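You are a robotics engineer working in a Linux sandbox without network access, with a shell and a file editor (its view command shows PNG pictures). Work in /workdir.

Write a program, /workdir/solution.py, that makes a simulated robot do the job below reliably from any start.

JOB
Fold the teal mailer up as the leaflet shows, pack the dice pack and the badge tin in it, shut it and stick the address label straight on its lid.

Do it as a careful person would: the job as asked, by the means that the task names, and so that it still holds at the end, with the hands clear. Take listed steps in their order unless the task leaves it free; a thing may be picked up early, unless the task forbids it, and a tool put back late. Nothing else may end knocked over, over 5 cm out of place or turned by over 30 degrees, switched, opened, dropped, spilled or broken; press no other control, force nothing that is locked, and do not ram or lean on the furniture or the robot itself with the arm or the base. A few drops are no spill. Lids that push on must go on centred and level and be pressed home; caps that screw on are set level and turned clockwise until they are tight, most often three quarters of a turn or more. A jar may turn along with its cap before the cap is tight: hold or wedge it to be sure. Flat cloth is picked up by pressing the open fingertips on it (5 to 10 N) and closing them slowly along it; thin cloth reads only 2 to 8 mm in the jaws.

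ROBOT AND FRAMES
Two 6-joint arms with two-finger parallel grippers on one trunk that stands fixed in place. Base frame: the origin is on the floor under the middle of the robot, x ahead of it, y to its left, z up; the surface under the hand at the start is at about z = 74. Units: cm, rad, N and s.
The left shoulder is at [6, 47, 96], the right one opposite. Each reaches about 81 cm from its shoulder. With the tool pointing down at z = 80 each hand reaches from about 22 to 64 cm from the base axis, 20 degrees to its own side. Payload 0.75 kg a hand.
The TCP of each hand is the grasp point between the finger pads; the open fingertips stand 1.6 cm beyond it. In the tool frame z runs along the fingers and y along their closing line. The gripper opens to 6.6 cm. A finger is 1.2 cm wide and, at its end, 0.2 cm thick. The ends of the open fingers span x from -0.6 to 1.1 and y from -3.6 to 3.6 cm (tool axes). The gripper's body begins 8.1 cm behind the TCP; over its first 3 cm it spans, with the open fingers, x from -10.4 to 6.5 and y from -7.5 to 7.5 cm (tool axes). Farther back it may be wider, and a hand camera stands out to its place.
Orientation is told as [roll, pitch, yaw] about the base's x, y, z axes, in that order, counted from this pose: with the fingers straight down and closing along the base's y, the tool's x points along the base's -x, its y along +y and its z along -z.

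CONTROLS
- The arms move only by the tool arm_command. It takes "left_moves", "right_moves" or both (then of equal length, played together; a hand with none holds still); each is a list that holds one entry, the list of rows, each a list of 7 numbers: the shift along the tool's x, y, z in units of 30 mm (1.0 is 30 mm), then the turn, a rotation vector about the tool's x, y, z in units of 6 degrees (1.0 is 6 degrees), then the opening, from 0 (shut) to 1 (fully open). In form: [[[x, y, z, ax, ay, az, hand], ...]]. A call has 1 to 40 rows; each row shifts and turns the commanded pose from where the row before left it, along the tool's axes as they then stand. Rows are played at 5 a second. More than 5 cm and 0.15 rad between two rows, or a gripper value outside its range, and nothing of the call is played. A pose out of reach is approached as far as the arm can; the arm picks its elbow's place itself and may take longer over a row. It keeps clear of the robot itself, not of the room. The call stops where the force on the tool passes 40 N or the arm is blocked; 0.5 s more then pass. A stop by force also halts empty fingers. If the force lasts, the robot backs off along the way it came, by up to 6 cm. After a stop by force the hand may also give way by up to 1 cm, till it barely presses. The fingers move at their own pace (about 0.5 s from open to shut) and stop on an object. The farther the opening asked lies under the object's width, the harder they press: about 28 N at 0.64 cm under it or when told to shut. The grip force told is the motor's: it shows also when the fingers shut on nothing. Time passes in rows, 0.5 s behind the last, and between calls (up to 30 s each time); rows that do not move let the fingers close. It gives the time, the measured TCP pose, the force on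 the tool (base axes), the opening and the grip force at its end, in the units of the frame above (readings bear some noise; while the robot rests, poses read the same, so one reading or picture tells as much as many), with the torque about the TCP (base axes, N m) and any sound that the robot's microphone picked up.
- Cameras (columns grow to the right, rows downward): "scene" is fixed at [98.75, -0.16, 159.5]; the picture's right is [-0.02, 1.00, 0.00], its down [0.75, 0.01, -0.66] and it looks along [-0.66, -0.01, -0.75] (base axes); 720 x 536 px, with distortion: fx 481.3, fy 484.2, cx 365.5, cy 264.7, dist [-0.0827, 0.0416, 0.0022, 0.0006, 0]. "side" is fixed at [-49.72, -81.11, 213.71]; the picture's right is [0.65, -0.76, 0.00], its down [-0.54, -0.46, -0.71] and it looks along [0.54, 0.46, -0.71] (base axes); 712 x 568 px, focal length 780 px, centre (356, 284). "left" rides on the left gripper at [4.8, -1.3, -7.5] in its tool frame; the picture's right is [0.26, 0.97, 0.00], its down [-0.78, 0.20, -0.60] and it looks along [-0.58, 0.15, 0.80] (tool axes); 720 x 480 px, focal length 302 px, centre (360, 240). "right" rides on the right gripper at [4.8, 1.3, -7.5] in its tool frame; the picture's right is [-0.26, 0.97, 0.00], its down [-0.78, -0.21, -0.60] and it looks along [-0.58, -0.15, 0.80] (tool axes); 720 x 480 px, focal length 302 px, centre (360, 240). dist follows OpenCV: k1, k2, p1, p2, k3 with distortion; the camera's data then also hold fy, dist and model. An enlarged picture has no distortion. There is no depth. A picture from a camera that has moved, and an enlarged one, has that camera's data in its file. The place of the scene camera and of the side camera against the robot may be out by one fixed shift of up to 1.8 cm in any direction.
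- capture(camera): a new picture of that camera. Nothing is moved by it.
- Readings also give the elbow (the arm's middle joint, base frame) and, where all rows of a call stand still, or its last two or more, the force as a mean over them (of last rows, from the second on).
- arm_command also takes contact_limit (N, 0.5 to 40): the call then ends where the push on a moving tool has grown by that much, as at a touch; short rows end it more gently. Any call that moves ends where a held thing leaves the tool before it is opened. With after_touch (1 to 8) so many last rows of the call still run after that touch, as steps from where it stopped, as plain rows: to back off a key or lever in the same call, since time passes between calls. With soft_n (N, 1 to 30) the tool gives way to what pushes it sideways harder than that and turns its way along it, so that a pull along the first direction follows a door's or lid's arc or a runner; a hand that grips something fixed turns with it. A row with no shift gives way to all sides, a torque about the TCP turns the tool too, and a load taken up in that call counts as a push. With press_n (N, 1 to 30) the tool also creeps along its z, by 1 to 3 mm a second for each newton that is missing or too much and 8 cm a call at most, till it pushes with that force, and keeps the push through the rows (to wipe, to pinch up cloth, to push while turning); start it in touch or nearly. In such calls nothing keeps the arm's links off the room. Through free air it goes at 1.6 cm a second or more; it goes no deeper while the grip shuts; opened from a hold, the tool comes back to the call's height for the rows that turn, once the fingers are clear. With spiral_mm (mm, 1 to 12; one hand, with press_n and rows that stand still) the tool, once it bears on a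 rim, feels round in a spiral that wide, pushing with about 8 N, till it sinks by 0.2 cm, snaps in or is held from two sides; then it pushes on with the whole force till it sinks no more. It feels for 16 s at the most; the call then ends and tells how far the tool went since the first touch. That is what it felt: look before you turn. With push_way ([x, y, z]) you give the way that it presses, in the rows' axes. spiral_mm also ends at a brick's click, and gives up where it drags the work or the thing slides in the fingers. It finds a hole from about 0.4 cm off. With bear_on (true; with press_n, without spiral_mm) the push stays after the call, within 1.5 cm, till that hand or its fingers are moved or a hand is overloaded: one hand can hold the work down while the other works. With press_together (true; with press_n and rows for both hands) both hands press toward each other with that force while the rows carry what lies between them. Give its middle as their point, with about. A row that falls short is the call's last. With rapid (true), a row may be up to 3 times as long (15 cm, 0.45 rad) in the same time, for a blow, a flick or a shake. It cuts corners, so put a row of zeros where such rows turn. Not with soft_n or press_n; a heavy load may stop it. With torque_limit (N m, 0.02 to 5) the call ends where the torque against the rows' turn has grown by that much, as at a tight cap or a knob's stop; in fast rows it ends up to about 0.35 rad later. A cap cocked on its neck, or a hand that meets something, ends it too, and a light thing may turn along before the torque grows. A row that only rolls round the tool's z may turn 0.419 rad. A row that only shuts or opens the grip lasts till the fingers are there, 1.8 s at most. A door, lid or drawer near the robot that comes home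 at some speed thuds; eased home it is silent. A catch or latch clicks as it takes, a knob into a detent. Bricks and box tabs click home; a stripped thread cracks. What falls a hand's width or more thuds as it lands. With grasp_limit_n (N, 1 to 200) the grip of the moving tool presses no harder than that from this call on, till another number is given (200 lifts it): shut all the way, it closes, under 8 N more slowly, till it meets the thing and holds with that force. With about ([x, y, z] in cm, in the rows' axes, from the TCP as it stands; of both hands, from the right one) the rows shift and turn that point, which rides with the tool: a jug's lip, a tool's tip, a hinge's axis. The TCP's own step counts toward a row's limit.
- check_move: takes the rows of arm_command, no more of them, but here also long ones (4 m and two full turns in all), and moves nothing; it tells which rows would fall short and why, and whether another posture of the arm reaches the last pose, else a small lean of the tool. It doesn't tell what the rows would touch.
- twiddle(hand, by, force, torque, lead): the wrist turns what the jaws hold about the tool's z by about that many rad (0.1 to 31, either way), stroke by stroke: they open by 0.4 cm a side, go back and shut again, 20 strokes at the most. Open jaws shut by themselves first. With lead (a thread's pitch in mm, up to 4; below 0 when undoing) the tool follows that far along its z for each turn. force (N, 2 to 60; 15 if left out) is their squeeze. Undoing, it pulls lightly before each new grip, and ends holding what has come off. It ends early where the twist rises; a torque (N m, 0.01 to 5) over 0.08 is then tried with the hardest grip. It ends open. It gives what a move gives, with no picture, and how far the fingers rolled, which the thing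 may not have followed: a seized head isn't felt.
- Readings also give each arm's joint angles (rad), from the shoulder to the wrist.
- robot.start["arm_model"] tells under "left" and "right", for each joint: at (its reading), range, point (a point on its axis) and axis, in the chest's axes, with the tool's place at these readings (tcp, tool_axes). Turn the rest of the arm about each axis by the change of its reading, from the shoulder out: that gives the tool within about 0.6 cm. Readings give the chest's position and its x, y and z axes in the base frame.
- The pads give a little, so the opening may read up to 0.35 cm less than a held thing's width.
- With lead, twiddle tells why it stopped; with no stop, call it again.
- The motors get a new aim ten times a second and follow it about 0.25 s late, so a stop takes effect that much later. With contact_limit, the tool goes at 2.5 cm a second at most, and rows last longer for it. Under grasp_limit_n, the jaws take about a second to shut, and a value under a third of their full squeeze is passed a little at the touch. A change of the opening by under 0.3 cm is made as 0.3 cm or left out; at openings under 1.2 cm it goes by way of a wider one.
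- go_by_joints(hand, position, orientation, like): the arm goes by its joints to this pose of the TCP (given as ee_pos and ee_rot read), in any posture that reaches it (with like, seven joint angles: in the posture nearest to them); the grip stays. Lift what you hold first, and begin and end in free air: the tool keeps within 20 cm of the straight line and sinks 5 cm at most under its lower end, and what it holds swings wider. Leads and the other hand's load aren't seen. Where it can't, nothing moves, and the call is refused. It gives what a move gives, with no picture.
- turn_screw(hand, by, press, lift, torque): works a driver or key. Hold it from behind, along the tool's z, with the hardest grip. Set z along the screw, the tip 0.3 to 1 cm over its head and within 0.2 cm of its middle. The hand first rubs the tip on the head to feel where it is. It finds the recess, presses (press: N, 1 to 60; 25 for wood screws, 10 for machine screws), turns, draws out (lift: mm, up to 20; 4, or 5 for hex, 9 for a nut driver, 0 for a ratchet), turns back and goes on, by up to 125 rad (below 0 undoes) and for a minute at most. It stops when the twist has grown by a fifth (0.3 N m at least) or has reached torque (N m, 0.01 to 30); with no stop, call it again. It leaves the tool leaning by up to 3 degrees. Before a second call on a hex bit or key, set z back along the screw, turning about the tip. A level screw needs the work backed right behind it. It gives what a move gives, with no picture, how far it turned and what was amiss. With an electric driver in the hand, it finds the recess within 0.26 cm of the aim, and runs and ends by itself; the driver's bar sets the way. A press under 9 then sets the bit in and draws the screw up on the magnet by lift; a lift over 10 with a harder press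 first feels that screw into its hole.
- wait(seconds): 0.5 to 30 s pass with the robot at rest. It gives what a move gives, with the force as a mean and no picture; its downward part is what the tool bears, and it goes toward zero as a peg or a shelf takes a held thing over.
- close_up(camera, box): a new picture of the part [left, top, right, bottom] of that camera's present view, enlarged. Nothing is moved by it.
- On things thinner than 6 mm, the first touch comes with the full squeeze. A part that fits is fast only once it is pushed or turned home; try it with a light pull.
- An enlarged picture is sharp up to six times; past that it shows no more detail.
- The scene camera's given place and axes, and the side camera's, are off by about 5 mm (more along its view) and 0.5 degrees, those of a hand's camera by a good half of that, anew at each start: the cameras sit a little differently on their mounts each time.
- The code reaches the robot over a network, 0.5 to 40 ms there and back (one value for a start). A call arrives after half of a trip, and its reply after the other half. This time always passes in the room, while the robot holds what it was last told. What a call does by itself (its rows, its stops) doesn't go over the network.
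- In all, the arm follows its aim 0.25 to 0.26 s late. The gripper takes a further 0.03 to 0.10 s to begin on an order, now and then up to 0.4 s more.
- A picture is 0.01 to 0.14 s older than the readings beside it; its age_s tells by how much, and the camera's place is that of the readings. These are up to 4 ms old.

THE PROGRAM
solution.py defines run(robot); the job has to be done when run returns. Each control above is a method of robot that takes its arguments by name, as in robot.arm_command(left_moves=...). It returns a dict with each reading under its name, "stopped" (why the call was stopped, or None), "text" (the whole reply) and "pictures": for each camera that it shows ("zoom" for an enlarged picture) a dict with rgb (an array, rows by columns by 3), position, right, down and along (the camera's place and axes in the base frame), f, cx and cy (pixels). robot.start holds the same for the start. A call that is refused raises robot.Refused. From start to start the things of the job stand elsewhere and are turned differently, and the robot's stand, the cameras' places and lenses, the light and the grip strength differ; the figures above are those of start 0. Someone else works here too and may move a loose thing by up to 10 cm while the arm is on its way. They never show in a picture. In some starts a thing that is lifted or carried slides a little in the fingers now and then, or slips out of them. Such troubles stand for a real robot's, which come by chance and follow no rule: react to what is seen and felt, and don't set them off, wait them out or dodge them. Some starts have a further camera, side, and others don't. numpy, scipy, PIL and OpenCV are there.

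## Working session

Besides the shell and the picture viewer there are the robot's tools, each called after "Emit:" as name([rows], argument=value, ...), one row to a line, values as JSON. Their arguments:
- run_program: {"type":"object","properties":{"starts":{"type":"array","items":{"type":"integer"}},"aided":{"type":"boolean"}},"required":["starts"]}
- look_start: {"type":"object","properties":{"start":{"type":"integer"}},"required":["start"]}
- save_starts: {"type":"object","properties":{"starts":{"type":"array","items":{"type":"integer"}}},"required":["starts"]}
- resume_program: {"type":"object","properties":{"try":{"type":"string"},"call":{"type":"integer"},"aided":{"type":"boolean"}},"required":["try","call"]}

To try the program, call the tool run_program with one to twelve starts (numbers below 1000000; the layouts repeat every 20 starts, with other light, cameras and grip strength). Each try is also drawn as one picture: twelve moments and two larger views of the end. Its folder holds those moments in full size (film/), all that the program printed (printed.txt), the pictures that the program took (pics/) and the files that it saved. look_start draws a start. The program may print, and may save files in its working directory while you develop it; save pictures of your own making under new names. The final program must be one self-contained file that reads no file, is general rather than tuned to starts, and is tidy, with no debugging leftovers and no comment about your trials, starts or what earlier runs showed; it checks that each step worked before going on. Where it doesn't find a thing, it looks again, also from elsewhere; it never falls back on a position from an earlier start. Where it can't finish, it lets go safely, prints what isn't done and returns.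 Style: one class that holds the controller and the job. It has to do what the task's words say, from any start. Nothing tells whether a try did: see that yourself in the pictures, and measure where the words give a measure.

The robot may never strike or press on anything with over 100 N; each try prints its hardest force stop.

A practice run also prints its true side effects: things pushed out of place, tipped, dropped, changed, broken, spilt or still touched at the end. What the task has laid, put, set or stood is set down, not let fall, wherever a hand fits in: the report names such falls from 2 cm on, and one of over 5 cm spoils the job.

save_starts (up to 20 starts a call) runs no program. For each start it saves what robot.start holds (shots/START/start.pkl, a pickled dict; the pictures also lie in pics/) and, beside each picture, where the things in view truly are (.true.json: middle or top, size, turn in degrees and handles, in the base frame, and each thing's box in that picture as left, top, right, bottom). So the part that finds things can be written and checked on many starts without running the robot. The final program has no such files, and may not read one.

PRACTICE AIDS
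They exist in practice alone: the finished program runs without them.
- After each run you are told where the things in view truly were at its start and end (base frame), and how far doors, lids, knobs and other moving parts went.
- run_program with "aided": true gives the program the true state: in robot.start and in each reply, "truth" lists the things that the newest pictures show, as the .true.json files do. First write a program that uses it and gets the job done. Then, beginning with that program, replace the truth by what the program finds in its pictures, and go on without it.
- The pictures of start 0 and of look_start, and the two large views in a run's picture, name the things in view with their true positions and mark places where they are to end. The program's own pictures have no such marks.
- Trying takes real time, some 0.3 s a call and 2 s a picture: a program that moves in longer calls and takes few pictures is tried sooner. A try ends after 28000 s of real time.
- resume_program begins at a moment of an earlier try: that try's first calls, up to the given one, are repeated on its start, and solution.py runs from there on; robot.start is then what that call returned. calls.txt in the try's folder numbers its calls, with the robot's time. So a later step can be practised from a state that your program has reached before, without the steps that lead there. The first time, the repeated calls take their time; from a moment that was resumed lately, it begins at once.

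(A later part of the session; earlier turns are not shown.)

Emit:
run_program(starts=[64,65,66,67,68,69,70,71], aided=true)

```text
start 64: the program ran to its end; ended at 1096 s after 396 calls; force stops 0; side effects: none; picture: runs/107_start64/film.png
truly, at the start (base frame, cm): teal mailer middle [28.6, -1.1, 74.1], turned -97.0 degrees; dice pack middle [24.8, 27.8, 74.9], turned 49.0 degrees; teal mailer inside top [29.0, -1.1, 74.3], turned -97.0 degrees; badge tin middle [40.3, 39.7, 74.8], turned -103.0 degrees; address label middle [55.6, -47.4, 81.5], turned -110.0 degrees; teal mailer left wall top middle [30.4, 14.4, 74.1], turned to 0.0 degrees (shut 90.0, open 0.0); teal mailer left outer wall middle [30.1, 11.1, 74.1], turned to -0.0 degrees (shut 90.0, open 0.0); teal mailer left inner wall middle [30.8, 17.6, 74.1], turned to 0.0 degrees (shut 90.0, open 0.0); teal mailer left back ear middle [38.1, 9.2, 74.1], turned to 0.0 degrees (shut 90.0, open 0.0); teal mailer left front ear middle [21.8, 11.2, 74.1], turned to -0.0 degrees (shut 90.0, open 0.0); teal mailer left lid wing middle [46.3, 7.2, 74.1], turned to 0.0 degrees (shut 90.0, open 0.0); teal mailer back wall middle [36.9, -2.1, 74.1], turned to -0.0 degrees (shut 90.0, open 0.0); teal mailer front wall middle [20.3, -0.1, 74.1], turned to 0.0 degrees (shut 90.0, open 0.0); teal mailer right outer wall middle [27.2, -13.3, 74.1], turned to -0.0 degrees (shut 90.0, open 0.0); teal mailer right back ear middle [35.4, -13.3, 74.1], turned to 0.0 degrees (shut 90.0, open 0.0); teal mailer right wall top middle [26.8, -16.6, 74.1], turned to 0.0 degrees (shut 90.0, open 0.0)
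truly, at the end (base frame, cm): teal mailer middle [37.7, 2.5, 74.1], turned -90.0 degrees; dice pack middle [37.1, 5.5, 75.2], turned 180.0 degrees; teal mailer inside top [38.1, 2.5, 74.3], turned -90.0 degrees; badge tin middle [37.4, -0.8, 75.1], turned 177.0 degrees; address label middle [37.4, 0.8, 80.0], turned -90.0 degrees; teal mailer left wall top middle [37.7, 11.5, 80.0], turned to 93.1 degrees (shut 90.0, open 0.0); teal mailer left front ear middle [34.6, 11.5, 77.0], turned to 89.5 degrees (shut 90.0, open 0.0); teal mailer left outer wall middle [37.7, 11.8, 77.1], turned to 89.5 degrees (shut 90.0, open 0.0); teal mailer left lid wing middle [37.8, 10.3, 77.7], turned to 99.6 degrees (shut 90.0, open 0.0); teal mailer left inner wall middle [37.7, 11.1, 77.1], turned to 86.2 degrees (shut 90.0, open 0.0); teal mailer left back ear middle [40.7, 11.5, 76.9], turned to 89.5 degrees (shut 90.0, open 0.0); teal mailer right wall top middle [37.7, -6.5, 80.0], turned to 92.9 degrees (shut 90.0, open 0.0); teal mailer right front ear middle [34.7, -6.5, 77.0], turned to 89.5 degrees (shut 90.0, open 0.0); teal mailer right outer wall middle [37.7, -6.9, 77.1], turned to 89.5 degrees (shut 90.0, open 0.0); teal mailer lid middle [37.8, 2.5, 79.8], turned to 91.5 degrees (shut 90.0, open 0.0); teal mailer right inner wall middle [37.7, -6.1, 77.1], turned to 86.4 degrees (shut 90.0, open 0.0)
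truly, parts that move: teal mailer left wall top turns from 90 (shut) to 0 (open) degrees: 0 at the start, -0.3 to 94.8 on the way, 93.1 at the end; teal mailer left outer wall turns from 90 (shut) to 0 (open) degrees: -0 at the start, -0 to 90.4 on the way, 89.5 at the end; teal mailer left inner wall turns from 90 (shut) to 0 (open) degrees: 0 at the start, 0 to 110.8 on the way, 86.2 at the end; teal mailer left back ear turns from 90 (shut) to 0 (open) degrees: 0 at the start, -75.1 to 147.6 on the way, 89.5 at the end; teal mailer left front ear turns from 90 (shut) to 0 (open) degrees: -0 at the start, -64.1 to 157.2 on the way, 89.5 at the end; teal mailer left lid wing turns from 90 (shut) to 0 (open) degrees: 0 at the start, -4.8 to 172 on the way, 99.6 at the end; teal mailer back wall turns from 90 (shut) to 0 (open) degrees: -0 at the start, -0.1 to 161.6 on the way, 91.1 at the end; teal mailer front wall turns from 90 (shut) to 0 (open) degrees: 0 at the start, 0 to 158.7 on the way, 89.4 at the end

start 65: the program ran to its end; ended at 1111 s after 386 calls; force stops 0; side effects: none; picture: runs/107_start65/film.png
truly, at the start (base frame, cm): teal mailer middle [29.9, 8.6, 74.1], turned -57.0 degrees; dice pack middle [63.8, 30.4, 74.9], turned 175.0 degrees; teal mailer inside top [30.2, 8.9, 74.3], turned -57.0 degrees; badge tin middle [62.4, 37.4, 74.8], turned 10.0 degrees; address label middle [57.3, -33.0, 81.5], turned -76.0 degrees; teal mailer left lid wing middle [38.3, 26.3, 74.1], turned to 0.0 degrees (shut 90.0, open 0.0); teal mailer tuck flap middle [50.4, 21.8, 74.1], turned to -0.0 degrees (shut 90.0, open 0.0); teal mailer lid middle [43.8, 17.6, 74.1], turned to -0.0 degrees (shut 90.0, open 0.0); teal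 mailer left back ear middle [30.7, 22.6, 74.1], turned to 0.0 degrees (shut 90.0, open 0.0); teal mailer right front ear middle [29.1, -5.4, 74.1], turned to -0.0 degrees (shut 90.0, open 0.0); teal mailer right outer wall middle [36.5, -1.7, 74.1], turned to -0.0 degrees (shut 90.0, open 0.0); teal mailer right wall top middle [38.3, -4.5, 74.1], turned to 0.0 degrees (shut 90.0, open 0.0); teal mailer right inner wall middle [40.0, -7.2, 74.1], turned to 0.0 degrees (shut 90.0, open 0.0); teal mailer back wall middle [36.9, 13.1, 74.1], turned to -0.0 degrees (shut 90.0, open 0.0); teal mailer front wall middle [22.9, 4.2, 74.1], turned to 0.0 degrees (shut 90.0, open 0.0); lead plug middle [41.3, 58.6, 74.7], turned -90.0 degrees
truly, at the end (base frame, cm): teal mailer middle [38.4, 2.7, 74.1], turned -90.0 degrees; dice pack middle [38.1, 5.9, 75.2], turned -179.0 degrees; teal mailer inside top [38.8, 2.7, 74.3], turned -90.0 degrees; badge tin middle [38.5, -0.4, 75.1], turned 51.0 degrees; address label middle [38.2, 1.0, 80.0], turned -90.0 degrees; teal mailer left wall top middle [38.4, 11.7, 80.0], turned to 92.5 degrees (shut 90.0, open 0.0); teal mailer left front ear middle [35.3, 11.7, 77.0], turned to 89.5 degrees (shut 90.0, open 0.0); teal mailer left outer wall middle [38.4, 12.0, 77.1], turned to 89.5 degrees (shut 90.0, open 0.0); teal mailer left inner wall middle [38.4, 11.3, 77.1], turned to 86.8 degrees (shut 90.0, open 0.0); teal mailer left lid wing middle [38.5, 10.5, 77.7], turned to 100.2 degrees (shut 90.0, open 0.0); teal mailer left back ear middle [41.4, 11.7, 76.9], turned to 89.5 degrees (shut 90.0, open 0.0); teal mailer right wall top middle [38.5, -6.3, 80.0], turned to 93.7 degrees (shut 90.0, open 0.0); teal mailer right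 front ear middle [35.5, -6.4, 77.0], turned to 89.5 degrees (shut 90.0, open 0.0); teal mailer right outer wall middle [38.5, -6.7, 77.1], turned to 89.5 degrees (shut 90.0, open 0.0); teal mailer lid middle [38.5, 2.7, 79.8], turned to 91.5 degrees (shut 90.0, open 0.0); teal mailer right inner wall middle [38.5, -6.0, 77.1], turned to 85.6 degrees (shut 90.0, open 0.0)
truly, parts that move: teal mailer left lid wing turns from 90 (shut) to 0 (open) degrees: 0 at the start, -5.2 to 172 on the way, 100.2 at the end; teal mailer tuck flap turns from 90 (shut) to 0 (open) degrees: -0 at the start, -0.4 to 116 on the way, 88.1 at the end; teal mailer lid turns from 90 (shut) to 0 (open) degrees: -0 at the start, -4.8 to 91.5 on the way, 91.5 at the end; teal mailer left back ear turns from 90 (shut) to 0 (open) degrees: 0 at the start, -76.2 to 150.4 on the way, 89.5 at the end; teal mailer right front ear turns from 90 (shut) to 0 (open) degrees: -0 at the start, -64.3 to 166.3 on the way, 89.5 at the end; teal mailer right outer wall turns from 90 (shut) to 0 (open) degrees: -0 at the start, -2.7 to 90.4 on the way, 89.5 at the end; teal mailer right wall top turns from 90 (shut) to 0 (open) degrees: 0 at the start, -0.7 to 99 on the way, 93.7 at the end; teal mailer right inner wall turns from 90 (shut) to 0 (open) degrees: 0 at the start, 0 to 110.1 on the way, 85.6 at the end

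start 66: the program ran to its end; ended at 1120 s after 390 calls; force stops 0; side effects: none; picture: runs/107_start66/film.png
truly, at the start (base frame, cm): teal mailer middle [32.2, -1.2, 74.1], turned -113.0 degrees; dice pack middle [42.4, 33.5, 74.9], turned 9.0 degrees; teal mailer inside top [32.5, -1.3, 74.3], turned -113.0 degrees; badge tin middle [57.3, 32.7, 74.8], turned -35.0 degrees; address label middle [37.5, -49.5, 81.5], turned -79.0 degrees; teal mailer left inner wall middle [39.6, 16.1, 74.1], turned to 0.0 degrees (shut 90.0, open 0.0); teal mailer left wall top middle [38.3, 13.2, 74.1], turned to 0.0 degrees (shut 90.0, open 0.0); teal mailer left outer wall middle [37.0, 10.1, 74.1], turned to -0.0 degrees (shut 90.0, open 0.0); teal mailer left front ear middle [29.1, 12.5, 74.1], turned to -0.0 degrees (shut 90.0, open 0.0); teal mailer right back ear middle [35.2, -14.8, 74.1], turned to 0.0 degrees (shut 90.0, open 0.0); teal mailer right outer wall middle [27.3, -12.4, 74.1], turned to -0.0 degrees (shut 90.0, open 0.0); teal mailer right wall top middle [26.0, -15.5, 74.1], turned to 0.0 degrees (shut 90.0, open 0.0); teal mailer right inner wall middle [24.7, -18.4, 74.1], turned to 0.0 degrees (shut 90.0, open 0.0); teal mailer right lid wing middle [43.3, -17.3, 74.1], turned to 0.0 degrees (shut 90.0, open 0.0); teal mailer left back ear middle [44.2, 6.0, 74.1], turned to 0.0 degrees (shut 90.0, open 0.0); teal mailer back wall middle [39.8, -4.5, 74.1], turned to -0.0 degrees (shut 90.0, open 0.0)
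truly, at the end (base frame, cm): teal mailer middle [37.6, 2.1, 74.1], turned -91.0 degrees; dice pack middle [37.0, 5.8, 75.2], turned 179.0 degrees; teal mailer inside top [38.0, 2.1, 74.3], turned -91.0 degrees; address label middle [37.1, 0.4, 80.0], turned -91.0 degrees; teal mailer left wall top middle [37.8, 11.2, 80.0], turned to 92.7 degrees (shut 90.0, open 0.0); teal mailer left front ear middle [34.8, 11.2, 77.0], turned to 89.5 degrees (shut 90.0, open 0.0); teal mailer left outer wall middle [37.8, 11.5, 77.1], turned to 89.5 degrees (shut 90.0, open 0.0); teal mailer left inner wall middle [37.8, 10.8, 77.1], turned to 86.6 degrees (shut 90.0, open 0.0); teal mailer left lid wing middle [37.9, 10.0, 77.7], turned to 100.1 degrees (shut 90.0, open 0.0); teal mailer right wall top middle [37.4, -6.9, 80.0], turned to 93.5 degrees (shut 90.0, open 0.0); teal mailer left back ear middle [40.8, 11.1, 76.9], turned to 89.5 degrees (shut 90.0, open 0.0); teal mailer right front ear middle [34.3, -6.8, 77.0], turned to 89.5 degrees (shut 90.0, open 0.0); teal mailer right outer wall middle [37.4, -7.2, 77.1], turned to 89.5 degrees (shut 90.0, open 0.0); teal mailer right inner wall middle [37.4, -6.5, 77.1], turned to 85.8 degrees (shut 90.0, open 0.0); teal mailer right lid wing middle [37.5, -5.7, 77.7], turned to 100.0 degrees (shut 90.0, open 0.0); teal mailer right back ear middle [40.4, -6.9, 76.9], turned to 89.5 degrees (shut 90.0, open 0.0)
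truly, parts that move: teal mailer left inner wall turns from 90 (shut) to 0 (open) degrees: 0 at the start, -0.2 to 111 on the way, 86.6 at the end; teal mailer left wall top turns from 90 (shut) to 0 (open) degrees: 0 at the start, -0.5 to 95 on the way, 92.7 at the end; teal mailer left outer wall turns from 90 (shut) to 0 (open) degrees: -0 at the start, -0.1 to 90.4 on the way, 89.5 at the end; teal mailer left front ear turns from 90 (shut) to 0 (open) degrees: -0 at the start, -64.2 to 154.7 on the way, 89.5 at the end; teal mailer right back ear turns from 90 (shut) to 0 (open) degrees: 0 at the start, -77.9 to 140.9 on the way, 89.5 at the end; teal mailer right outer wall turns from 90 (shut) to 0 (open) degrees: -0 at the start, -3.8 to 90.5 on the way, 89.5 at the end; teal mailer right wall top turns from 90 (shut) to 0 (open) degrees: 0 at the start, -0.7 to 98.6 on the way, 93.5 at the end; teal mailer right inner wall turns from 90 (shut) to 0 (open) degrees: 0 at the start, -2.1 to 105.1 on the way, 85.8 at the end

start 67: the program ran to its end; ended at 1101 s after 388 calls; force stops 0; side effects: none; picture: runs/107_start67/film.png
truly, at the start (base frame, cm): teal mailer middle [31.4, 11.4, 74.1], turned -105.0 degrees; dice pack middle [63.4, 46.9, 74.9], turned 8.0 degrees; teal mailer inside top [31.8, 11.3, 74.3], turned -105.0 degrees; badge tin middle [38.7, 37.7, 74.8], turned -76.0 degrees; address label middle [55.1, -38.6, 81.5], turned -109.0 degrees; teal mailer right back ear middle [36.3, -1.7, 74.1], turned to 0.0 degrees (shut 90.0, open 0.0); teal mailer right wall top middle [27.2, -3.6, 74.1], turned to 0.0 degrees (shut 90.0, open 0.0); teal mailer right outer wall middle [28.1, -0.4, 74.1], turned to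 -0.0 degrees (shut 90.0, open 0.0); teal mailer right inner wall middle [26.4, -6.7, 74.1], turned to 0.0 degrees (shut 90.0, open 0.0); teal mailer right lid wing middle [44.6, -3.0, 74.1], turned to 0.0 degrees (shut 90.0, open 0.0); teal mailer left inner wall middle [36.4, 29.6, 74.1], turned to 0.0 degrees (shut 90.0, open 0.0); teal mailer back wall middle [39.4, 9.2, 74.1], turned to -0.0 degrees (shut 90.0, open 0.0); teal mailer right front ear middle [20.4, 2.7, 74.1], turned to -0.0 degrees (shut 90.0, open 0.0); teal mailer left wall top middle [35.5, 26.5, 74.1], turned to 0.0 degrees (shut 90.0, open 0.0); teal mailer lid middle [47.3, 7.0, 74.1], turned to -0.0 degrees (shut 90.0, open 0.0); teal mailer left outer wall middle [34.6, 23.3, 74.1], turned to -0.0 degrees (shut 90.0, open 0.0)
truly, at the end (base frame, cm): teal mailer middle [37.3, 3.1, 74.1], turned -93.0 degrees; dice pack middle [37.2, 6.6, 75.2], turned -3.0 degrees; teal mailer inside top [37.7, 3.0, 74.3], turned -93.0 degrees; badge tin middle [37.2, 0.4, 75.1], turned -157.0 degrees; address label middle [37.4, 1.4, 80.0], turned -92.0 degrees; teal mailer left wall top middle [37.8, 12.1, 80.0], turned to 92.8 degrees (shut 90.0, open 0.0); teal mailer left front ear middle [34.7, 12.2, 77.0], turned to 89.5 degrees (shut 90.0, open 0.0); teal mailer left outer wall middle [37.8, 12.4, 77.1], turned to 89.5 degrees (shut 90.0, open 0.0); teal mailer left lid wing middle [37.8, 10.9, 77.7], turned to 99.7 degrees (shut 90.0, open 0.0); teal mailer left inner wall middle [37.7, 11.7, 77.1], turned to 86.5 degrees (shut 90.0, open 0.0); teal mailer left back ear middle [40.7, 11.9, 76.9], turned to 89.5 degrees (shut 90.0, open 0.0); teal mailer right wall top middle [36.9, -6.0,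 80.0], turned to 93.0 degrees (shut 90.0, open 0.0); teal mailer lid middle [37.4, 3.1, 79.8], turned to 91.5 degrees (shut 90.0, open 0.0); teal mailer right outer wall middle [36.9, -6.3, 77.1], turned to 89.5 degrees (shut 90.0, open 0.0); teal mailer right front ear middle [33.8, -5.8, 77.0], turned to 89.5 degrees (shut 90.0, open 0.0); teal mailer right inner wall middle [36.9, -5.6, 77.1], turned to 86.3 degrees (shut 90.0, open 0.0)
truly, parts that move: teal mailer right back ear turns from 90 (shut) to 0 (open) degrees: 0 at the start, -76 to 147.5 on the way, 89.5 at the end; teal mailer right wall top turns from 90 (shut) to 0 (open) degrees: 0 at the start, -0.7 to 99 on the way, 93 at the end; teal mailer right outer wall turns from 90 (shut) to 0 (open) degrees: -0 at the start, -3.5 to 90.4 on the way, 89.5 at the end; teal mailer right inner wall turns from 90 (shut) to 0 (open) degrees: 0 at the start, 0 to 109.9 on the way, 86.3 at the end; teal mailer right lid wing turns from 90 (shut) to 0 (open) degrees: 0 at the start, 0 to 172 on the way, 100 at the end; teal mailer left inner wall turns from 90 (shut) to 0 (open) degrees: 0 at the start, -0.1 to 109.5 on the way, 86.5 at the end; teal mailer back wall turns from 90 (shut) to 0 (open) degrees: -0 at the start, -0.1 to 162 on the way, 91 at the end; teal mailer right front ear turns from 90 (shut) to 0 (open) degrees: -0 at the start, -66.5 to 165.9 on the way, 89.5 at the end

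start 68: the program ran to its end; ended at 1114 s after 389 calls; force stops 0; side effects: none; picture: runs/107_start68/film.png
truly, at the start (base frame, cm): teal mailer middle [32.4, -6.8, 74.1], turned -72.0 degrees; dice pack middle [41.2, 38.1, 74.9], turned 121.0 degrees; teal mailer inside top [32.8, -6.6, 74.3], turned -72.0 degrees; badge tin middle [61.4, 34.7, 74.8], turned 97.0 degrees; address label middle [53.5, -45.5, 81.5], turned -117.0 degrees; teal mailer left inner wall middle [26.6, 11.1, 74.1], turned to 0.0 degrees (shut 90.0, open 0.0); teal mailer left wall top middle [27.6, 8.1, 74.1], turned to 0.0 degrees (shut 90.0, open 0.0); teal mailer front wall middle [24.5, -9.3, 74.1], turned to 0.0 degrees (shut 90.0, open 0.0); teal mailer left outer wall middle [28.6, 4.9, 74.1], turned to -0.0 degrees (shut 90.0, open 0.0); teal mailer left back ear middle [36.7, 6.6, 74.1], turned to 0.0 degrees (shut 90.0, open 0.0); teal mailer right front ear middle [28.1, -20.1, 74.1], turned to -0.0 degrees (shut 90.0, open 0.0); teal mailer left front ear middle [21.1, 1.5, 74.1], turned to -0.0 degrees (shut 90.0, open 0.0); teal mailer right outer wall middle [36.2, -18.5, 74.1], turned to -0.0 degrees (shut 90.0, open 0.0); teal mailer back wall middle [40.4, -4.2, 74.1], turned to -0.0 degrees (shut 90.0, open 0.0); teal mailer right wall top middle [37.2, -21.6, 74.1], turned to 0.0 degrees (shut 90.0, open 0.0); teal mailer right back ear middle [43.7, -15.0, 74.1], turned to 0.0 degrees (shut 90.0, open 0.0)
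truly, at the end (base frame, cm): teal mailer middle [38.7, 2.0, 74.1], turned -87.0 degrees; dice pack middle [38.0, 5.5, 75.2], turned 3.0 degrees; teal mailer inside top [39.1, 2.0, 74.3], turned -87.0 degrees; badge tin middle [38.8, -1.0, 75.1], turned 140.0 degrees; address label middle [38.8, 0.5, 80.0], turned -87.0 degrees; teal mailer left wall top middle [38.3, 11.0, 80.0], turned to 92.8 degrees (shut 90.0, open 0.0); teal mailer left front ear middle [35.2, 10.9, 77.0], turned to 89.5 degrees (shut 90.0, open 0.0); teal mailer left outer wall middle [38.3, 11.4, 77.1], turned to 89.5 degrees (shut 90.0, open 0.0); teal mailer left lid wing middle [38.4, 9.9, 77.7], turned to 98.4 degrees (shut 90.0, open 0.0); teal mailer left inner wall middle [38.3, 10.7, 77.1], turned to 86.5 degrees (shut 90.0, open 0.0); teal mailer right wall top middle [39.1, -7.0, 80.0], turned to 93.0 degrees (shut 90.0, open 0.0); teal mailer left back ear middle [41.3, 11.2, 76.9], turned to 89.5 degrees (shut 90.0, open 0.0); teal mailer right front ear middle [36.1, -7.1, 77.0], turned to 89.5 degrees (shut 90.0, open 0.0); teal mailer right outer wall middle [39.1, -7.3, 77.1], turned to 89.5 degrees (shut 90.0, open 0.0); teal mailer right inner wall middle [39.1, -6.6, 77.1], turned to 86.3 degrees (shut 90.0, open 0.0); teal mailer right lid wing middle [39.2, -5.8, 77.7], turned to 100.1 degrees (shut 90.0, open 0.0)
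truly, parts that move: teal mailer left inner wall turns from 90 (shut) to 0 (open) degrees: 0 at the start, -0.3 to 109.8 on the way, 86.5 at the end; teal mailer left wall top turns from 90 (shut) to 0 (open) degrees: 0 at the start, -0.6 to 94.6 on the way, 92.8 at the end; teal mailer front wall turns from 90 (shut) to 0 (open) degrees: 0 at the start, 0 to 155 on the way, 89.4 at the end; teal mailer left outer wall turns from 90 (shut) to 0 (open) degrees: -0 at the start, -0.2 to 90.4 on the way, 89.5 at the end; teal mailer left back ear turns from 90 (shut) to 0 (open) degrees: 0 at the start, -77.2 to 150.7 on the way, 89.5 at the end; teal mailer right front ear turns from 90 (shut) to 0 (open) degrees: -0 at the start, -52.3 to 162.9 on the way, 89.5 at the end; teal mailer left front ear turns from 90 (shut) to 0 (open) degrees: -0 at the start, -52.3 to 157.9 on the way, 89.5 at the end; teal mailer right outer wall turns from 90 (shut) to 0 (open) degrees: -0 at the start, -2.9 to 90.4 on the way, 89.5 at the end

start 69: the program ran to its end; ended at 1110 s after 390 calls; force stops 0; side effects: none; picture: runs/107_start69/film.png
truly, at the start (base frame, cm): teal mailer middle [26.7, 5.5, 74.1], turned -69.0 degrees; dice pack middle [58.9, 33.6, 74.9], turned 150.0 degrees; teal mailer inside top [27.1, 5.6, 74.3], turned -69.0 degrees; badge tin middle [47.9, 32.9, 74.8], turned -176.0 degrees; address label middle [58.4, -42.9, 81.5], turned -69.0 degrees; teal mailer left lid wing middle [38.4, 21.1, 74.1], turned to 0.0 degrees (shut 90.0, open 0.0); teal mailer left back ear middle [30.2, 19.0, 74.1], turned to 0.0 degrees (shut 90.0, open 0.0); teal mailer lid middle [42.1, 11.5, 74.1], turned to -0.0 degrees (shut 90.0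, open 0.0); teal mailer back wall middle [34.5, 8.5, 74.1], turned to -0.0 degrees (shut 90.0, open 0.0); teal mailer right inner wall middle [33.5, -12.1, 74.1], turned to 0.0 degrees (shut 90.0, open 0.0); teal mailer right wall top middle [32.3, -9.1, 74.1], turned to 0.0 degrees (shut 90.0, open 0.0); teal mailer left outer wall middle [22.2, 16.9, 74.1], turned to -0.0 degrees (shut 90.0, open 0.0); teal mailer right outer wall middle [31.2, -6.0, 74.1], turned to -0.0 degrees (shut 90.0, open 0.0); teal mailer tuck flap middle [49.4, 14.3, 74.1], turned to -0.0 degrees (shut 90.0, open 0.0); teal mailer left wall top middle [21.0, 20.0, 74.1], turned to 0.0 degrees (shut 90.0, open 0.0); teal mailer left inner wall middle [19.9, 23.0, 74.1], turned to 0.0 degrees (shut 90.0, open 0.0)
truly, at the end (base frame, cm): teal mailer middle [38.0, 2.1, 74.1], turned -93.0 degrees; dice pack middle [37.4, 5.2, 75.2], turned 177.0 degrees; teal mailer inside top [38.4, 2.0, 74.3], turned -93.0 degrees; badge tin middle [37.6, -1.1, 75.1], turned 143.0 degrees; address label middle [37.8, 0.3, 80.0], turned -93.0 degrees; teal mailer left wall top middle [38.4, 11.1, 80.0], turned to 92.6 degrees (shut 90.0, open 0.0); teal mailer left front ear middle [35.3, 11.2, 77.0], turned to 89.5 degrees (shut 90.0, open 0.0); teal mailer left outer wall middle [38.4, 11.4, 77.1], turned to 89.5 degrees (shut 90.0, open 0.0); teal mailer left lid wing middle [38.4, 9.9, 77.7], turned to 100.0 degrees (shut 90.0, open 0.0); teal mailer left inner wall middle [38.4, 10.7, 77.1], turned to 86.7 degrees (shut 90.0, open 0.0); teal mailer right wall top middle [37.5, -7.0, 80.0], turned to 93.3 degrees (shut 90.0, open 0.0); teal mailer left back ear middle [41.4, 10.9, 76.9], turned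 to 89.5 degrees (shut 90.0, open 0.0); teal mailer right outer wall middle [37.5, -7.3, 77.1], turned to 89.5 degrees (shut 90.0, open 0.0); teal mailer right front ear middle [34.5, -6.8, 77.0], turned to 89.5 degrees (shut 90.0, open 0.0); teal mailer right inner wall middle [37.5, -6.6, 77.1], turned to 86.0 degrees (shut 90.0, open 0.0); teal mailer right lid wing middle [37.7, -5.8, 77.7], turned to 99.6 degrees (shut 90.0, open 0.0)
truly, parts that move: teal mailer left lid wing turns from 90 (shut) to 0 (open) degrees: 0 at the start, -5.5 to 172 on the way, 100 at the end; teal mailer left back ear turns from 90 (shut) to 0 (open) degrees: 0 at the start, -75.7 to 155.3 on the way, 89.5 at the end; teal mailer lid turns from 90 (shut) to 0 (open) degrees: -0 at the start, -7.2 to 91.5 on the way, 91.5 at the end; teal mailer back wall turns from 90 (shut) to 0 (open) degrees: -0 at the start, -0.1 to 161.9 on the way, 91 at the end; teal mailer right inner wall turns from 90 (shut) to 0 (open) degrees: 0 at the start, 0 to 110.1 on the way, 86 at the end; teal mailer right wall top turns from 90 (shut) to 0 (open) degrees: 0 at the start, -0.6 to 99.1 on the way, 93.3 at the end; teal mailer left outer wall turns from 90 (shut) to 0 (open) degrees: -0 at the start, -0 to 90.5 on the way, 89.5 at the end; teal mailer right outer wall turns from 90 (shut) to 0 (open) degrees: -0 at the start, -3.3 to 90.4 on the way, 89.5 at the end

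start 70: the program ran to its end; ended at 1209 s after 431 calls; force stops 0; side effects: none; picture: runs/107_start70/film.png
truly, at the start (base frame, cm): teal mailer middle [29.0, -1.2, 74.1], turned -55.0 degrees; dice pack middle [65.1, 36.8, 74.9], turned -30.0 degrees; teal mailer inside top [29.4, -1.0, 74.3], turned -55.0 degrees; badge tin middle [55.4, 40.8, 74.8], turned 92.0 degrees; address label middle [34.9, -33.3, 81.5], turned -106.0 degrees; teal mailer right outer wall middle [36.1, -11.3, 74.1], turned to -0.0 degrees (shut 90.0, open 0.0); teal mailer right wall top middle [38.0, -14.0, 74.1], turned to 0.0 degrees (shut 90.0, open 0.0); teal mailer right front ear middle [28.8, -15.2, 74.1], turned to -0.0 degrees (shut 90.0, open 0.0); teal mailer right back ear middle [42.3, -5.8, 74.1], turned to 0.0 degrees (shut 90.0, open 0.0); teal mailer right inner wall middle [39.8, -16.6, 74.1], turned to 0.0 degrees (shut 90.0, open 0.0); teal mailer front wall middle [22.2, -5.9, 74.1], turned to 0.0 degrees (shut 90.0, open 0.0); teal mailer back wall middle [35.9, 3.6, 74.1], turned to -0.0 degrees (shut 90.0, open 0.0); teal mailer right lid wing middle [48.6, -0.2, 74.1], turned to 0.0 degrees (shut 90.0, open 0.0); teal mailer lid middle [42.6, 8.3, 74.1], turned to -0.0 degrees (shut 90.0, open 0.0); teal mailer left lid wing middle [36.7, 16.8, 74.1], turned to 0.0 degrees (shut 90.0, open 0.0); teal mailer left outer wall middle [22.0, 8.9, 74.1], turned to -0.0 degrees (shut 90.0, open 0.0)
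truly, at the end (base frame, cm): teal mailer middle [37.8, 2.5, 74.1], turned -92.0 degrees; dice pack middle [37.2, 5.9, 75.2], turned -1.0 degrees; teal mailer inside top [38.2, 2.5, 74.3], turned -92.0 degrees; badge tin middle [37.6, -0.4, 75.1], turned 132.0 degrees; address label middle [37.4, 0.7, 80.0], turned -92.0 degrees; label feeder middle [39.5, -34.6, 77.7], turned -105.0 degrees; teal mailer left wall top middle [38.1, 11.5, 80.0], turned to 93.1 degrees (shut 90.0, open 0.0); teal mailer left front ear middle [35.0, 11.6, 77.0], turned to 89.5 degrees (shut 90.0, open 0.0); teal mailer left outer wall middle [38.1, 11.8, 77.1], turned to 89.5 degrees (shut 90.0, open 0.0); teal mailer left lid wing middle [38.1, 10.3, 77.7], turned to 99.7 degrees (shut 90.0, open 0.0); teal mailer left inner wall middle [38.1, 11.1, 77.1], turned to 86.2 degrees (shut 90.0, open 0.0); teal mailer right wall top middle [37.6, -6.5, 80.0], turned to 93.1 degrees (shut 90.0, open 0.0); teal mailer left back ear middle [41.0, 11.4, 76.9], turned to 89.5 degrees (shut 90.0, open 0.0); teal mailer right front ear middle [34.5, -6.4, 77.0], turned to 89.5 degrees (shut 90.0, open 0.0); teal mailer right outer wall middle [37.5, -6.9, 77.1], turned to 89.5 degrees (shut 90.0, open 0.0); teal mailer right inner wall middle [37.6, -6.2, 77.1], turned to 86.2 degrees (shut 90.0, open 0.0)
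truly, parts that move: teal mailer right outer wall turns from 90 (shut) to 0 (open) degrees: -0 at the start, -3.6 to 90.5 on the way, 89.5 at the end; teal mailer right wall top turns from 90 (shut) to 0 (open) degrees: 0 at the start, -0.5 to 99 on the way, 93.1 at the end; teal mailer right front ear turns from 90 (shut) to 0 (open) degrees: -0 at the start, -63.1 to 164.4 on the way, 89.5 at the end; teal mailer right back ear turns from 90 (shut) to 0 (open) degrees: 0 at the start, -76.2 to 147.6 on the way, 89.5 at the end; teal mailer right inner wall turns from 90 (shut) to 0 (open) degrees: 0 at the start, 0 to 110 on the way, 86.2 at the end; teal mailer front wall turns from 90 (shut) to 0 (open) degrees: 0 at the start, 0 to 158.3 on the way, 89.4 at the end; teal mailer back wall turns from 90 (shut) to 0 (open) degrees: -0 at the start, -0.1 to 162 on the way, 91 at the end; teal mailer right lid wing turns from 90 (shut) to 0 (open) degrees: 0 at the start, 0 to 172 on the way, 100.1 at the end

start 71: the program ran to its end; ended at 1217 s after 454 calls; force stops 0; side effects: none; picture: runs/107_start71/film.png
truly, at the start (base frame, cm): teal mailer middle [33.8, -10.4, 74.1], turned -67.0 degrees; dice pack middle [42.5, 27.6, 74.9], turned -16.0 degrees; teal mailer inside top [34.1, -10.3, 74.3], turned -67.0 degrees; badge tin middle [57.0, 22.5, 74.8], turned 125.0 degrees; address label middle [33.0, -58.3, 81.5], turned -80.0 degrees; teal mailer left back ear middle [36.8, 3.3, 74.1], turned to 0.0 degrees (shut 90.0, open 0.0); teal mailer left inner wall middle [26.4, 6.9, 74.1], turned to 0.0 degrees (shut 90.0, open 0.0); teal mailer left wall top middle [27.6, 3.9, 74.1], turned to 0.0 degrees (shut 90.0, open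 0.0); teal mailer left outer wall middle [28.9, 0.9, 74.1], turned to -0.0 degrees (shut 90.0, open 0.0); teal mailer left lid wing middle [44.9, 5.7, 74.1], turned to 0.0 degrees (shut 90.0, open 0.0); teal mailer right outer wall middle [38.6, -21.7, 74.1], turned to -0.0 degrees (shut 90.0, open 0.0); teal mailer right front ear middle [30.7, -24.1, 74.1], turned to -0.0 degrees (shut 90.0, open 0.0); teal mailer right wall top middle [39.9, -24.7, 74.1], turned to 0.0 degrees (shut 90.0, open 0.0); teal mailer right inner wall middle [41.2, -27.7, 74.1], turned to 0.0 degrees (shut 90.0, open 0.0); teal mailer left front ear middle [21.7, -3.2, 74.1], turned to -0.0 degrees (shut 90.0, open 0.0); teal mailer back wall middle [41.5, -7.1, 74.1], turned to -0.0 degrees (shut 90.0, open 0.0)
truly, at the end (base frame, cm): teal mailer middle [38.4, 1.9, 74.1], turned -92.0 degrees; teal mailer inside top [38.8, 1.9, 74.3], turned -92.0 degrees; badge tin middle [38.4, -0.9, 75.1], turned 103.0 degrees; address label middle [38.4, 0.1, 80.0], turned -92.0 degrees; teal mailer left wall top middle [38.6, 10.9, 80.0], turned to 92.2 degrees (shut 90.0, open 0.0); teal mailer left front ear middle [35.6, 11.0, 77.0], turned to 89.5 degrees (shut 90.0, open 0.0); teal mailer left outer wall middle [38.6, 11.3, 77.1], turned to 89.5 degrees (shut 90.0, open 0.0); teal mailer right wall top middle [38.1, -7.1, 80.0], turned to 93.6 degrees (shut 90.0, open 0.0); teal mailer left lid wing middle [38.7, 9.8, 77.7], turned to 97.4 degrees (shut 90.0, open 0.0); teal mailer left inner wall middle [38.6, 10.6, 77.1], turned to 87.1 degrees (shut 90.0, open 0.0); teal mailer left back ear middle [41.6, 10.8, 76.9], turned to 89.5 degrees (shut 90.0, open 0.0); lead plug middle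 [41.3, 38.6, 74.7], turned -90.0 degrees; teal mailer right front ear middle [35.0, -7.0, 77.0], turned to 89.5 degrees (shut 90.0, open 0.0); teal mailer right outer wall middle [38.1, -7.4, 77.1], turned to 89.5 degrees (shut 90.0, open 0.0); motor lead middle [29.1, 42.3, 74.3]; teal mailer right inner wall middle [38.1, -6.7, 77.1], turned to 85.7 degrees (shut 90.0, open 0.0)
truly, parts that move: teal mailer left back ear turns from 90 (shut) to 0 (open) degrees: 0 at the start, -75.4 to 144.3 on the way, 89.5 at the end; teal mailer left inner wall turns from 90 (shut) to 0 (open) degrees: 0 at the start, -0.1 to 109 on the way, 87.1 at the end; teal mailer left wall top turns from 90 (shut) to 0 (open) degrees: 0 at the start, -0.4 to 94.3 on the way, 92.2 at the end; teal mailer left outer wall turns from 90 (shut) to 0 (open) degrees: -0 at the start, -0.2 to 90.4 on the way, 89.5 at the end; teal mailer left lid wing turns from 90 (shut) to 0 (open) degrees: 0 at the start, -4.2 to 168.2 on the way, 97.4 at the end; teal mailer right outer wall turns from 90 (shut) to 0 (open) degrees: -0 at the start, -3.3 to 90.5 on the way, 89.5 at the end; teal mailer right front ear turns from 90 (shut) to 0 (open) degrees: -0 at the start, -53.8 to 165.3 on the way, 89.5 at the end; teal mailer right wall top turns from 90 (shut) to 0 (open) degrees: 0 at the start, -0.8 to 98.9 on the way, 93.6 at the end
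```

```bash
cd /workdir && dev/s 107 107; cp -r src /tmp/src_107; for s in 64 65 66 67 68 69 70 71; do grep -h "pry_side\|label met\|held\| met" runs/107_start$s/log.txt | grep -v "tin\|pack\|STOP" | cut -c1-70 | tr '\n' ';'; echo; done
```

```text
107_start64 OK 0:1 1:0 2:2 3:3 4:3 5:2 6:3 7:1 8:2 9:4 10:1 11:2 12:2 13:2 14:2 END 396 t 1095.6 ['390 label off [0 -0.1] -0.7 true [-0.1 0 -0.1 0.0]']
107_start65 OK 0:1 1:0 2:2 3:3 4:3 5:2 6:3 7:1 8:2 9:4 10:1 11:2 12:2 13:2 14:2 END 386 t 1111.2 ['380 label off [0.0 0.1] -0.2 true [-0.1 0.1 -0.1 0.0]']
107_start66 OK 0:1 1:0 2:3 3:3 4:3 5:2 6:3 7:1 8:2 9:4 10:1 11:2 12:2 13:2 14:2 END 390 t 1120.2 ['384 label off [0 0.2] 0.0 true [-0.1 -0.2 -0.1 0.0]']
107_start67 OK 0:1 1:0 2:3 3:3 4:3 5:2 6:3 7:1 8:2 9:4 10:1 11:2 12:2 13:2 14:2 END 388 t 1101.3 ['382 label off [0.0 0.1] -0.1 true [-0.1 0.5 -0.1 1.0]']
107_start68 OK 0:1 1:0 2:3 3:3 4:3 5:2 6:3 7:1 8:2 9:4 10:1 11:2 12:2 13:2 14:2 END 389 t 1113.6 ['383 label off [-0.1 0.2] 0.1 true [-0.3 0.3 -0.1 0.0]']
107_start69 OK 0:1 1:0 2:2 3:3 4:3 5:2 6:3 7:1 8:2 9:4 10:1 11:2 12:2 13:2 14:2 END 390 t 1109.6 ['384 label off [0.2 0.3] -0.8 true [0.0 0.2 -0.1 0.0]']
107_start70 OK 0:1 1:0 2:3 3:3 4:3 5:2 6:3 7:1 8:2 9:4 10:1 11:3 12:2 13:2 14:2 END 431 t 1209.2 ['425 label off [0.0 0] -0.8 true [0.0 0 -0.1 0.0]']
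107_start71 OK 0:1 1:2 2:3 3:3 4:3 5:2 6:3 7:1 8:2 9:4 10:1 11:2 12:2 13:2 14:2 END 454 t 1217.4 ['448 label off [0 0.4] -0.9 true [0 0.4 -0.1 0.0]']
181 pry_side [0 -0.1 0.2] 243 97 6 | low 12/12;235 pry_side [0.2 0.1 -0.2] 257 97 8 | row 10/12;360   label met 0.98 [-0.5 -0.1 -0.2];362   label met 0.99 [-0.5 -0.2 -0.1];369   label met 0.74 [37.0 0.6 270.4];381   label met 0.98 [0.1 -0.1 -0.6];390   label met 0.99 [0.0 0 -0.8];
169 pry_side [0 -0.1 -0.8] 253 97 3 | low 11/12;223 pry_side [0.1 0.0 -0.5] 266 97 9 | row 10/11;350   label met 0.67 [0 0 -0.5];352   label met 0.98 [0 0 -0.6];359   label met 0.78 [37.2 1.0 270.7];371   label met 0.96 [0.1 -0.1 0.0];380   label met 0.99 [0.0 -0.1 0.0];
175 pry_side [0 -0.2 0.0] 280 97 6 | low 10/11;230 pry_side [0.2 0.0 -0.4] 283 97 6 | row 10/11;354   label met 0.75 [0.3 -0.4 0.1];356   label met 0.99 [0.1 -0.1 0.5];363   label met 0.81 [37.1 0.7 269.5];375   label met 0.96 [0.2 0.0 -0.1];384   label met 0.97 [0.4 0 0.0];
172 pry_side [0 0.0 -0.5] 288 98 6 | low 11/12;226 pry_side [0.1 0.2 -0.4] 249 96 6 | row 11/10;352   label met 0.92 [-0.4 0.0 0.0];354   label met 0.99 [-0.2 0.0 0];361   label met 0.79 [37.1 0.5 267.2];373   label met 0.98 [-0.2 -0.1 -0.9];382   label met 0.98 [-0.3 0 -1.0];
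172 pry_side [0 -0.3 0.4] 273 97 4 | low 11/11;229 pry_side [0 0.1 0.1] 283 98 6 | rfe 92/92 row 10/11;353   label met 0.96 [0.3 0.2 0.1];355   label met 0.95 [0.2 0.2 -0.1];362   label met 0.77 [38.0 0.3 271.5];374   label met 0.97 [-0.1 0.0 -0.1];383   label met 0.98 [0 0.0 -0.2];
170 pry_side [-0.1 -0.1 0] 237 86 6 | low 12/12;227 pry_side [0.1 0 -0.3] 270 97 7 | row 9/10;354   label met 0.98 [0.1 -0.5 -0.4];356   label met 0.99 [0.0 0 -0.3];363   label met 0.80 [37.2 0.5 267.4];375   label met 0.96 [0.2 0.0 -0.2];384   label met 0.96 [0.1 -0.3 -0.3];
184 pry_side [0 -0.1 0.0] 245 94 4 | low 11/12;239 pry_side [0.2 -0.1 0.3] 268 98 7 | row 10/11;391   label met 0.36 [9.4 -11.3 -76.3];393   label met 0.31 [11.5 7.6 12.4];395   label met 0.93 [-0.4 0 0.3];397   label met 0.94 [-0.2 0 0.2];404   label met 0.73 [37.3 0.4 268.4];416   label met 0.97 [0.1 0 -0.6];425   label met 0.98 [0.0 -0.1 -0.7];
236 pry_side [0.0 -0.1 -0.4] 230 98 3 | low 12/12;291 pry_side [0.0 0.1 -0.4] 263 95 9 | bw 92/89 row 10/11;418   label met 0.46 [0.8 -0.1 0.1];420   label met 0.99 [0.9 -0.1 0.1];427   label met 0.76 [37.7 0.5 268.8];439   label met 0.97 [0.1 0.0 -0.1];448   label met 0.98 [0.1 0.0 -0.2];
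```

View /workdir/runs/107_start71/film.png

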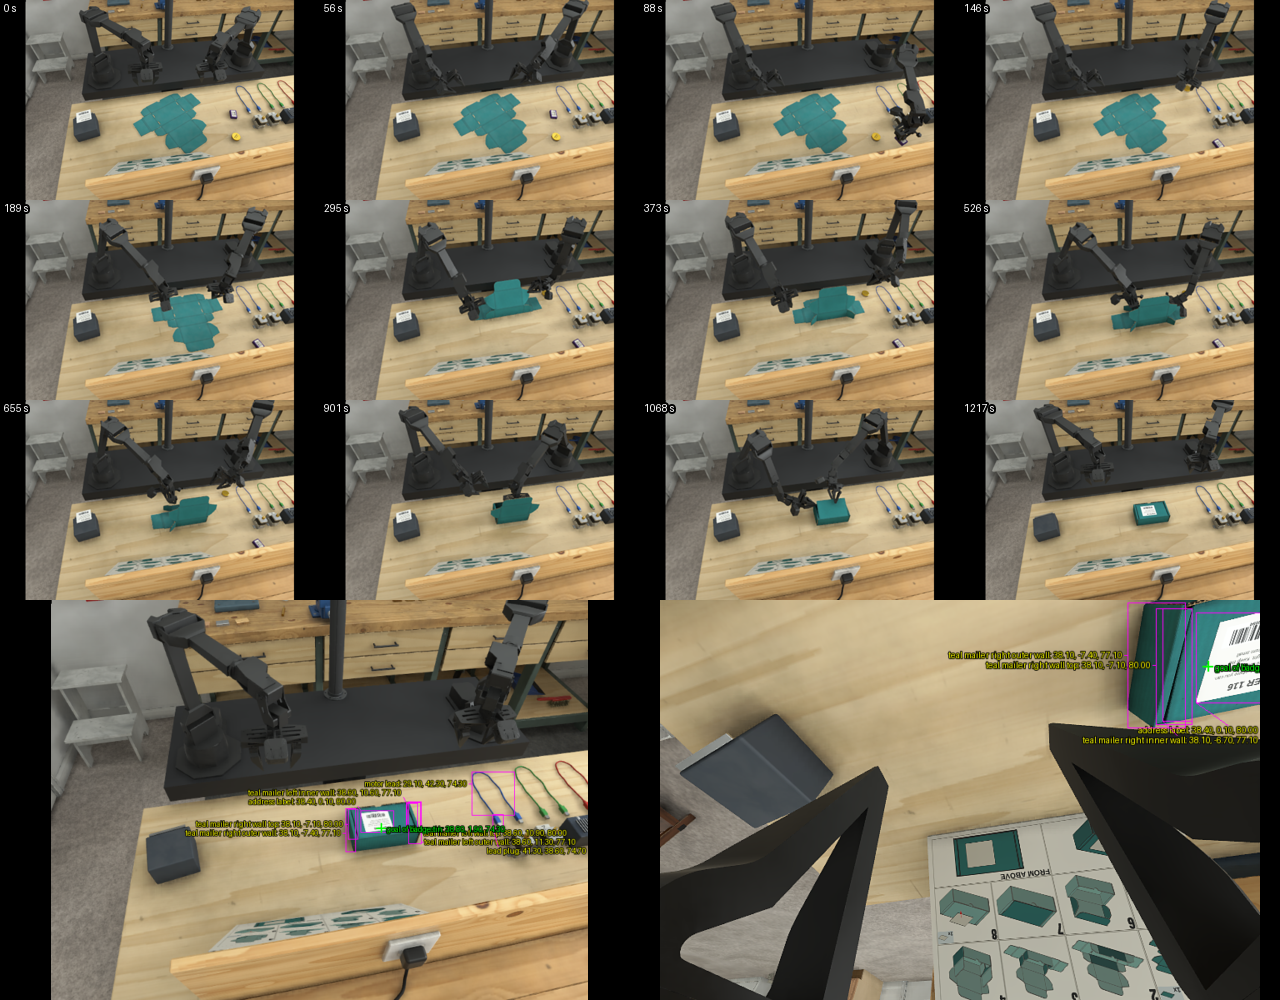

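```bash
cd /workdir && dev/l 107_start70 11 11 | cut -c1-160; dev/l 107_start70 1 1 | cut -c1-160; ls runs/107_start70 runs/107_start70/film; cat runs/107_start70/printed.txt | head
```

```text
/workdir/runs/107_start70
== 11 packing @275 t=746 cpu=81
277   tin met 0.95 [0.1 -0.1 0.0]
280   tin met 0.99 [0.1 -0.2 0.0]
289   tin met 0.98 [0.1 -0.1 0.0]
293 look_inside [0.0 -0.1 0] 431 96 9 | rbe 90/90
295   pack met 0.97 [0 -0.1 -0.1]
298   pack met 0.99 [0.1 -0.2 -0.5]
309   pack met 0.00 
313 look_inside [0 -0.2 0.0] 276 98 10 |
315   pack met 0.95 [0.2 -0.3 -0.5]
317   pack met 0.98 [0.1 -0.2 -0.7]
321   pack met 0.99 [0.2 -0.2 -0.6]
330   pack met 0.95 [0.1 -0.1 0.0]
334 look_inside [0.0 -0.1 -0.1] 278 97 17 |
/workdir/runs/107_start70
== 1 making room @22 t=43 cpu=14
24   pack met 0.55 [0.5 -0.2 1.8]
26   pack met 0.97 [0.2 -0.2 -0.1]
28   tin met 0.76 [0.5 -0.3 0.0]
30   tin met 0.95 [0.4 -0.2 0.0]
runs/107_start70:
calls.txt
film
film.png
log.txt
pics
printed.txt
rec.pkl
solution.py

runs/107_start70/film:
00_0s.png
01_57s.png
02_83s.png
03_149s.png
04_214s.png
05_276s.png
06_402s.png
07_507s.png
08_700s.png
09_967s.png
10_1076s.png
11_1209s.png
```

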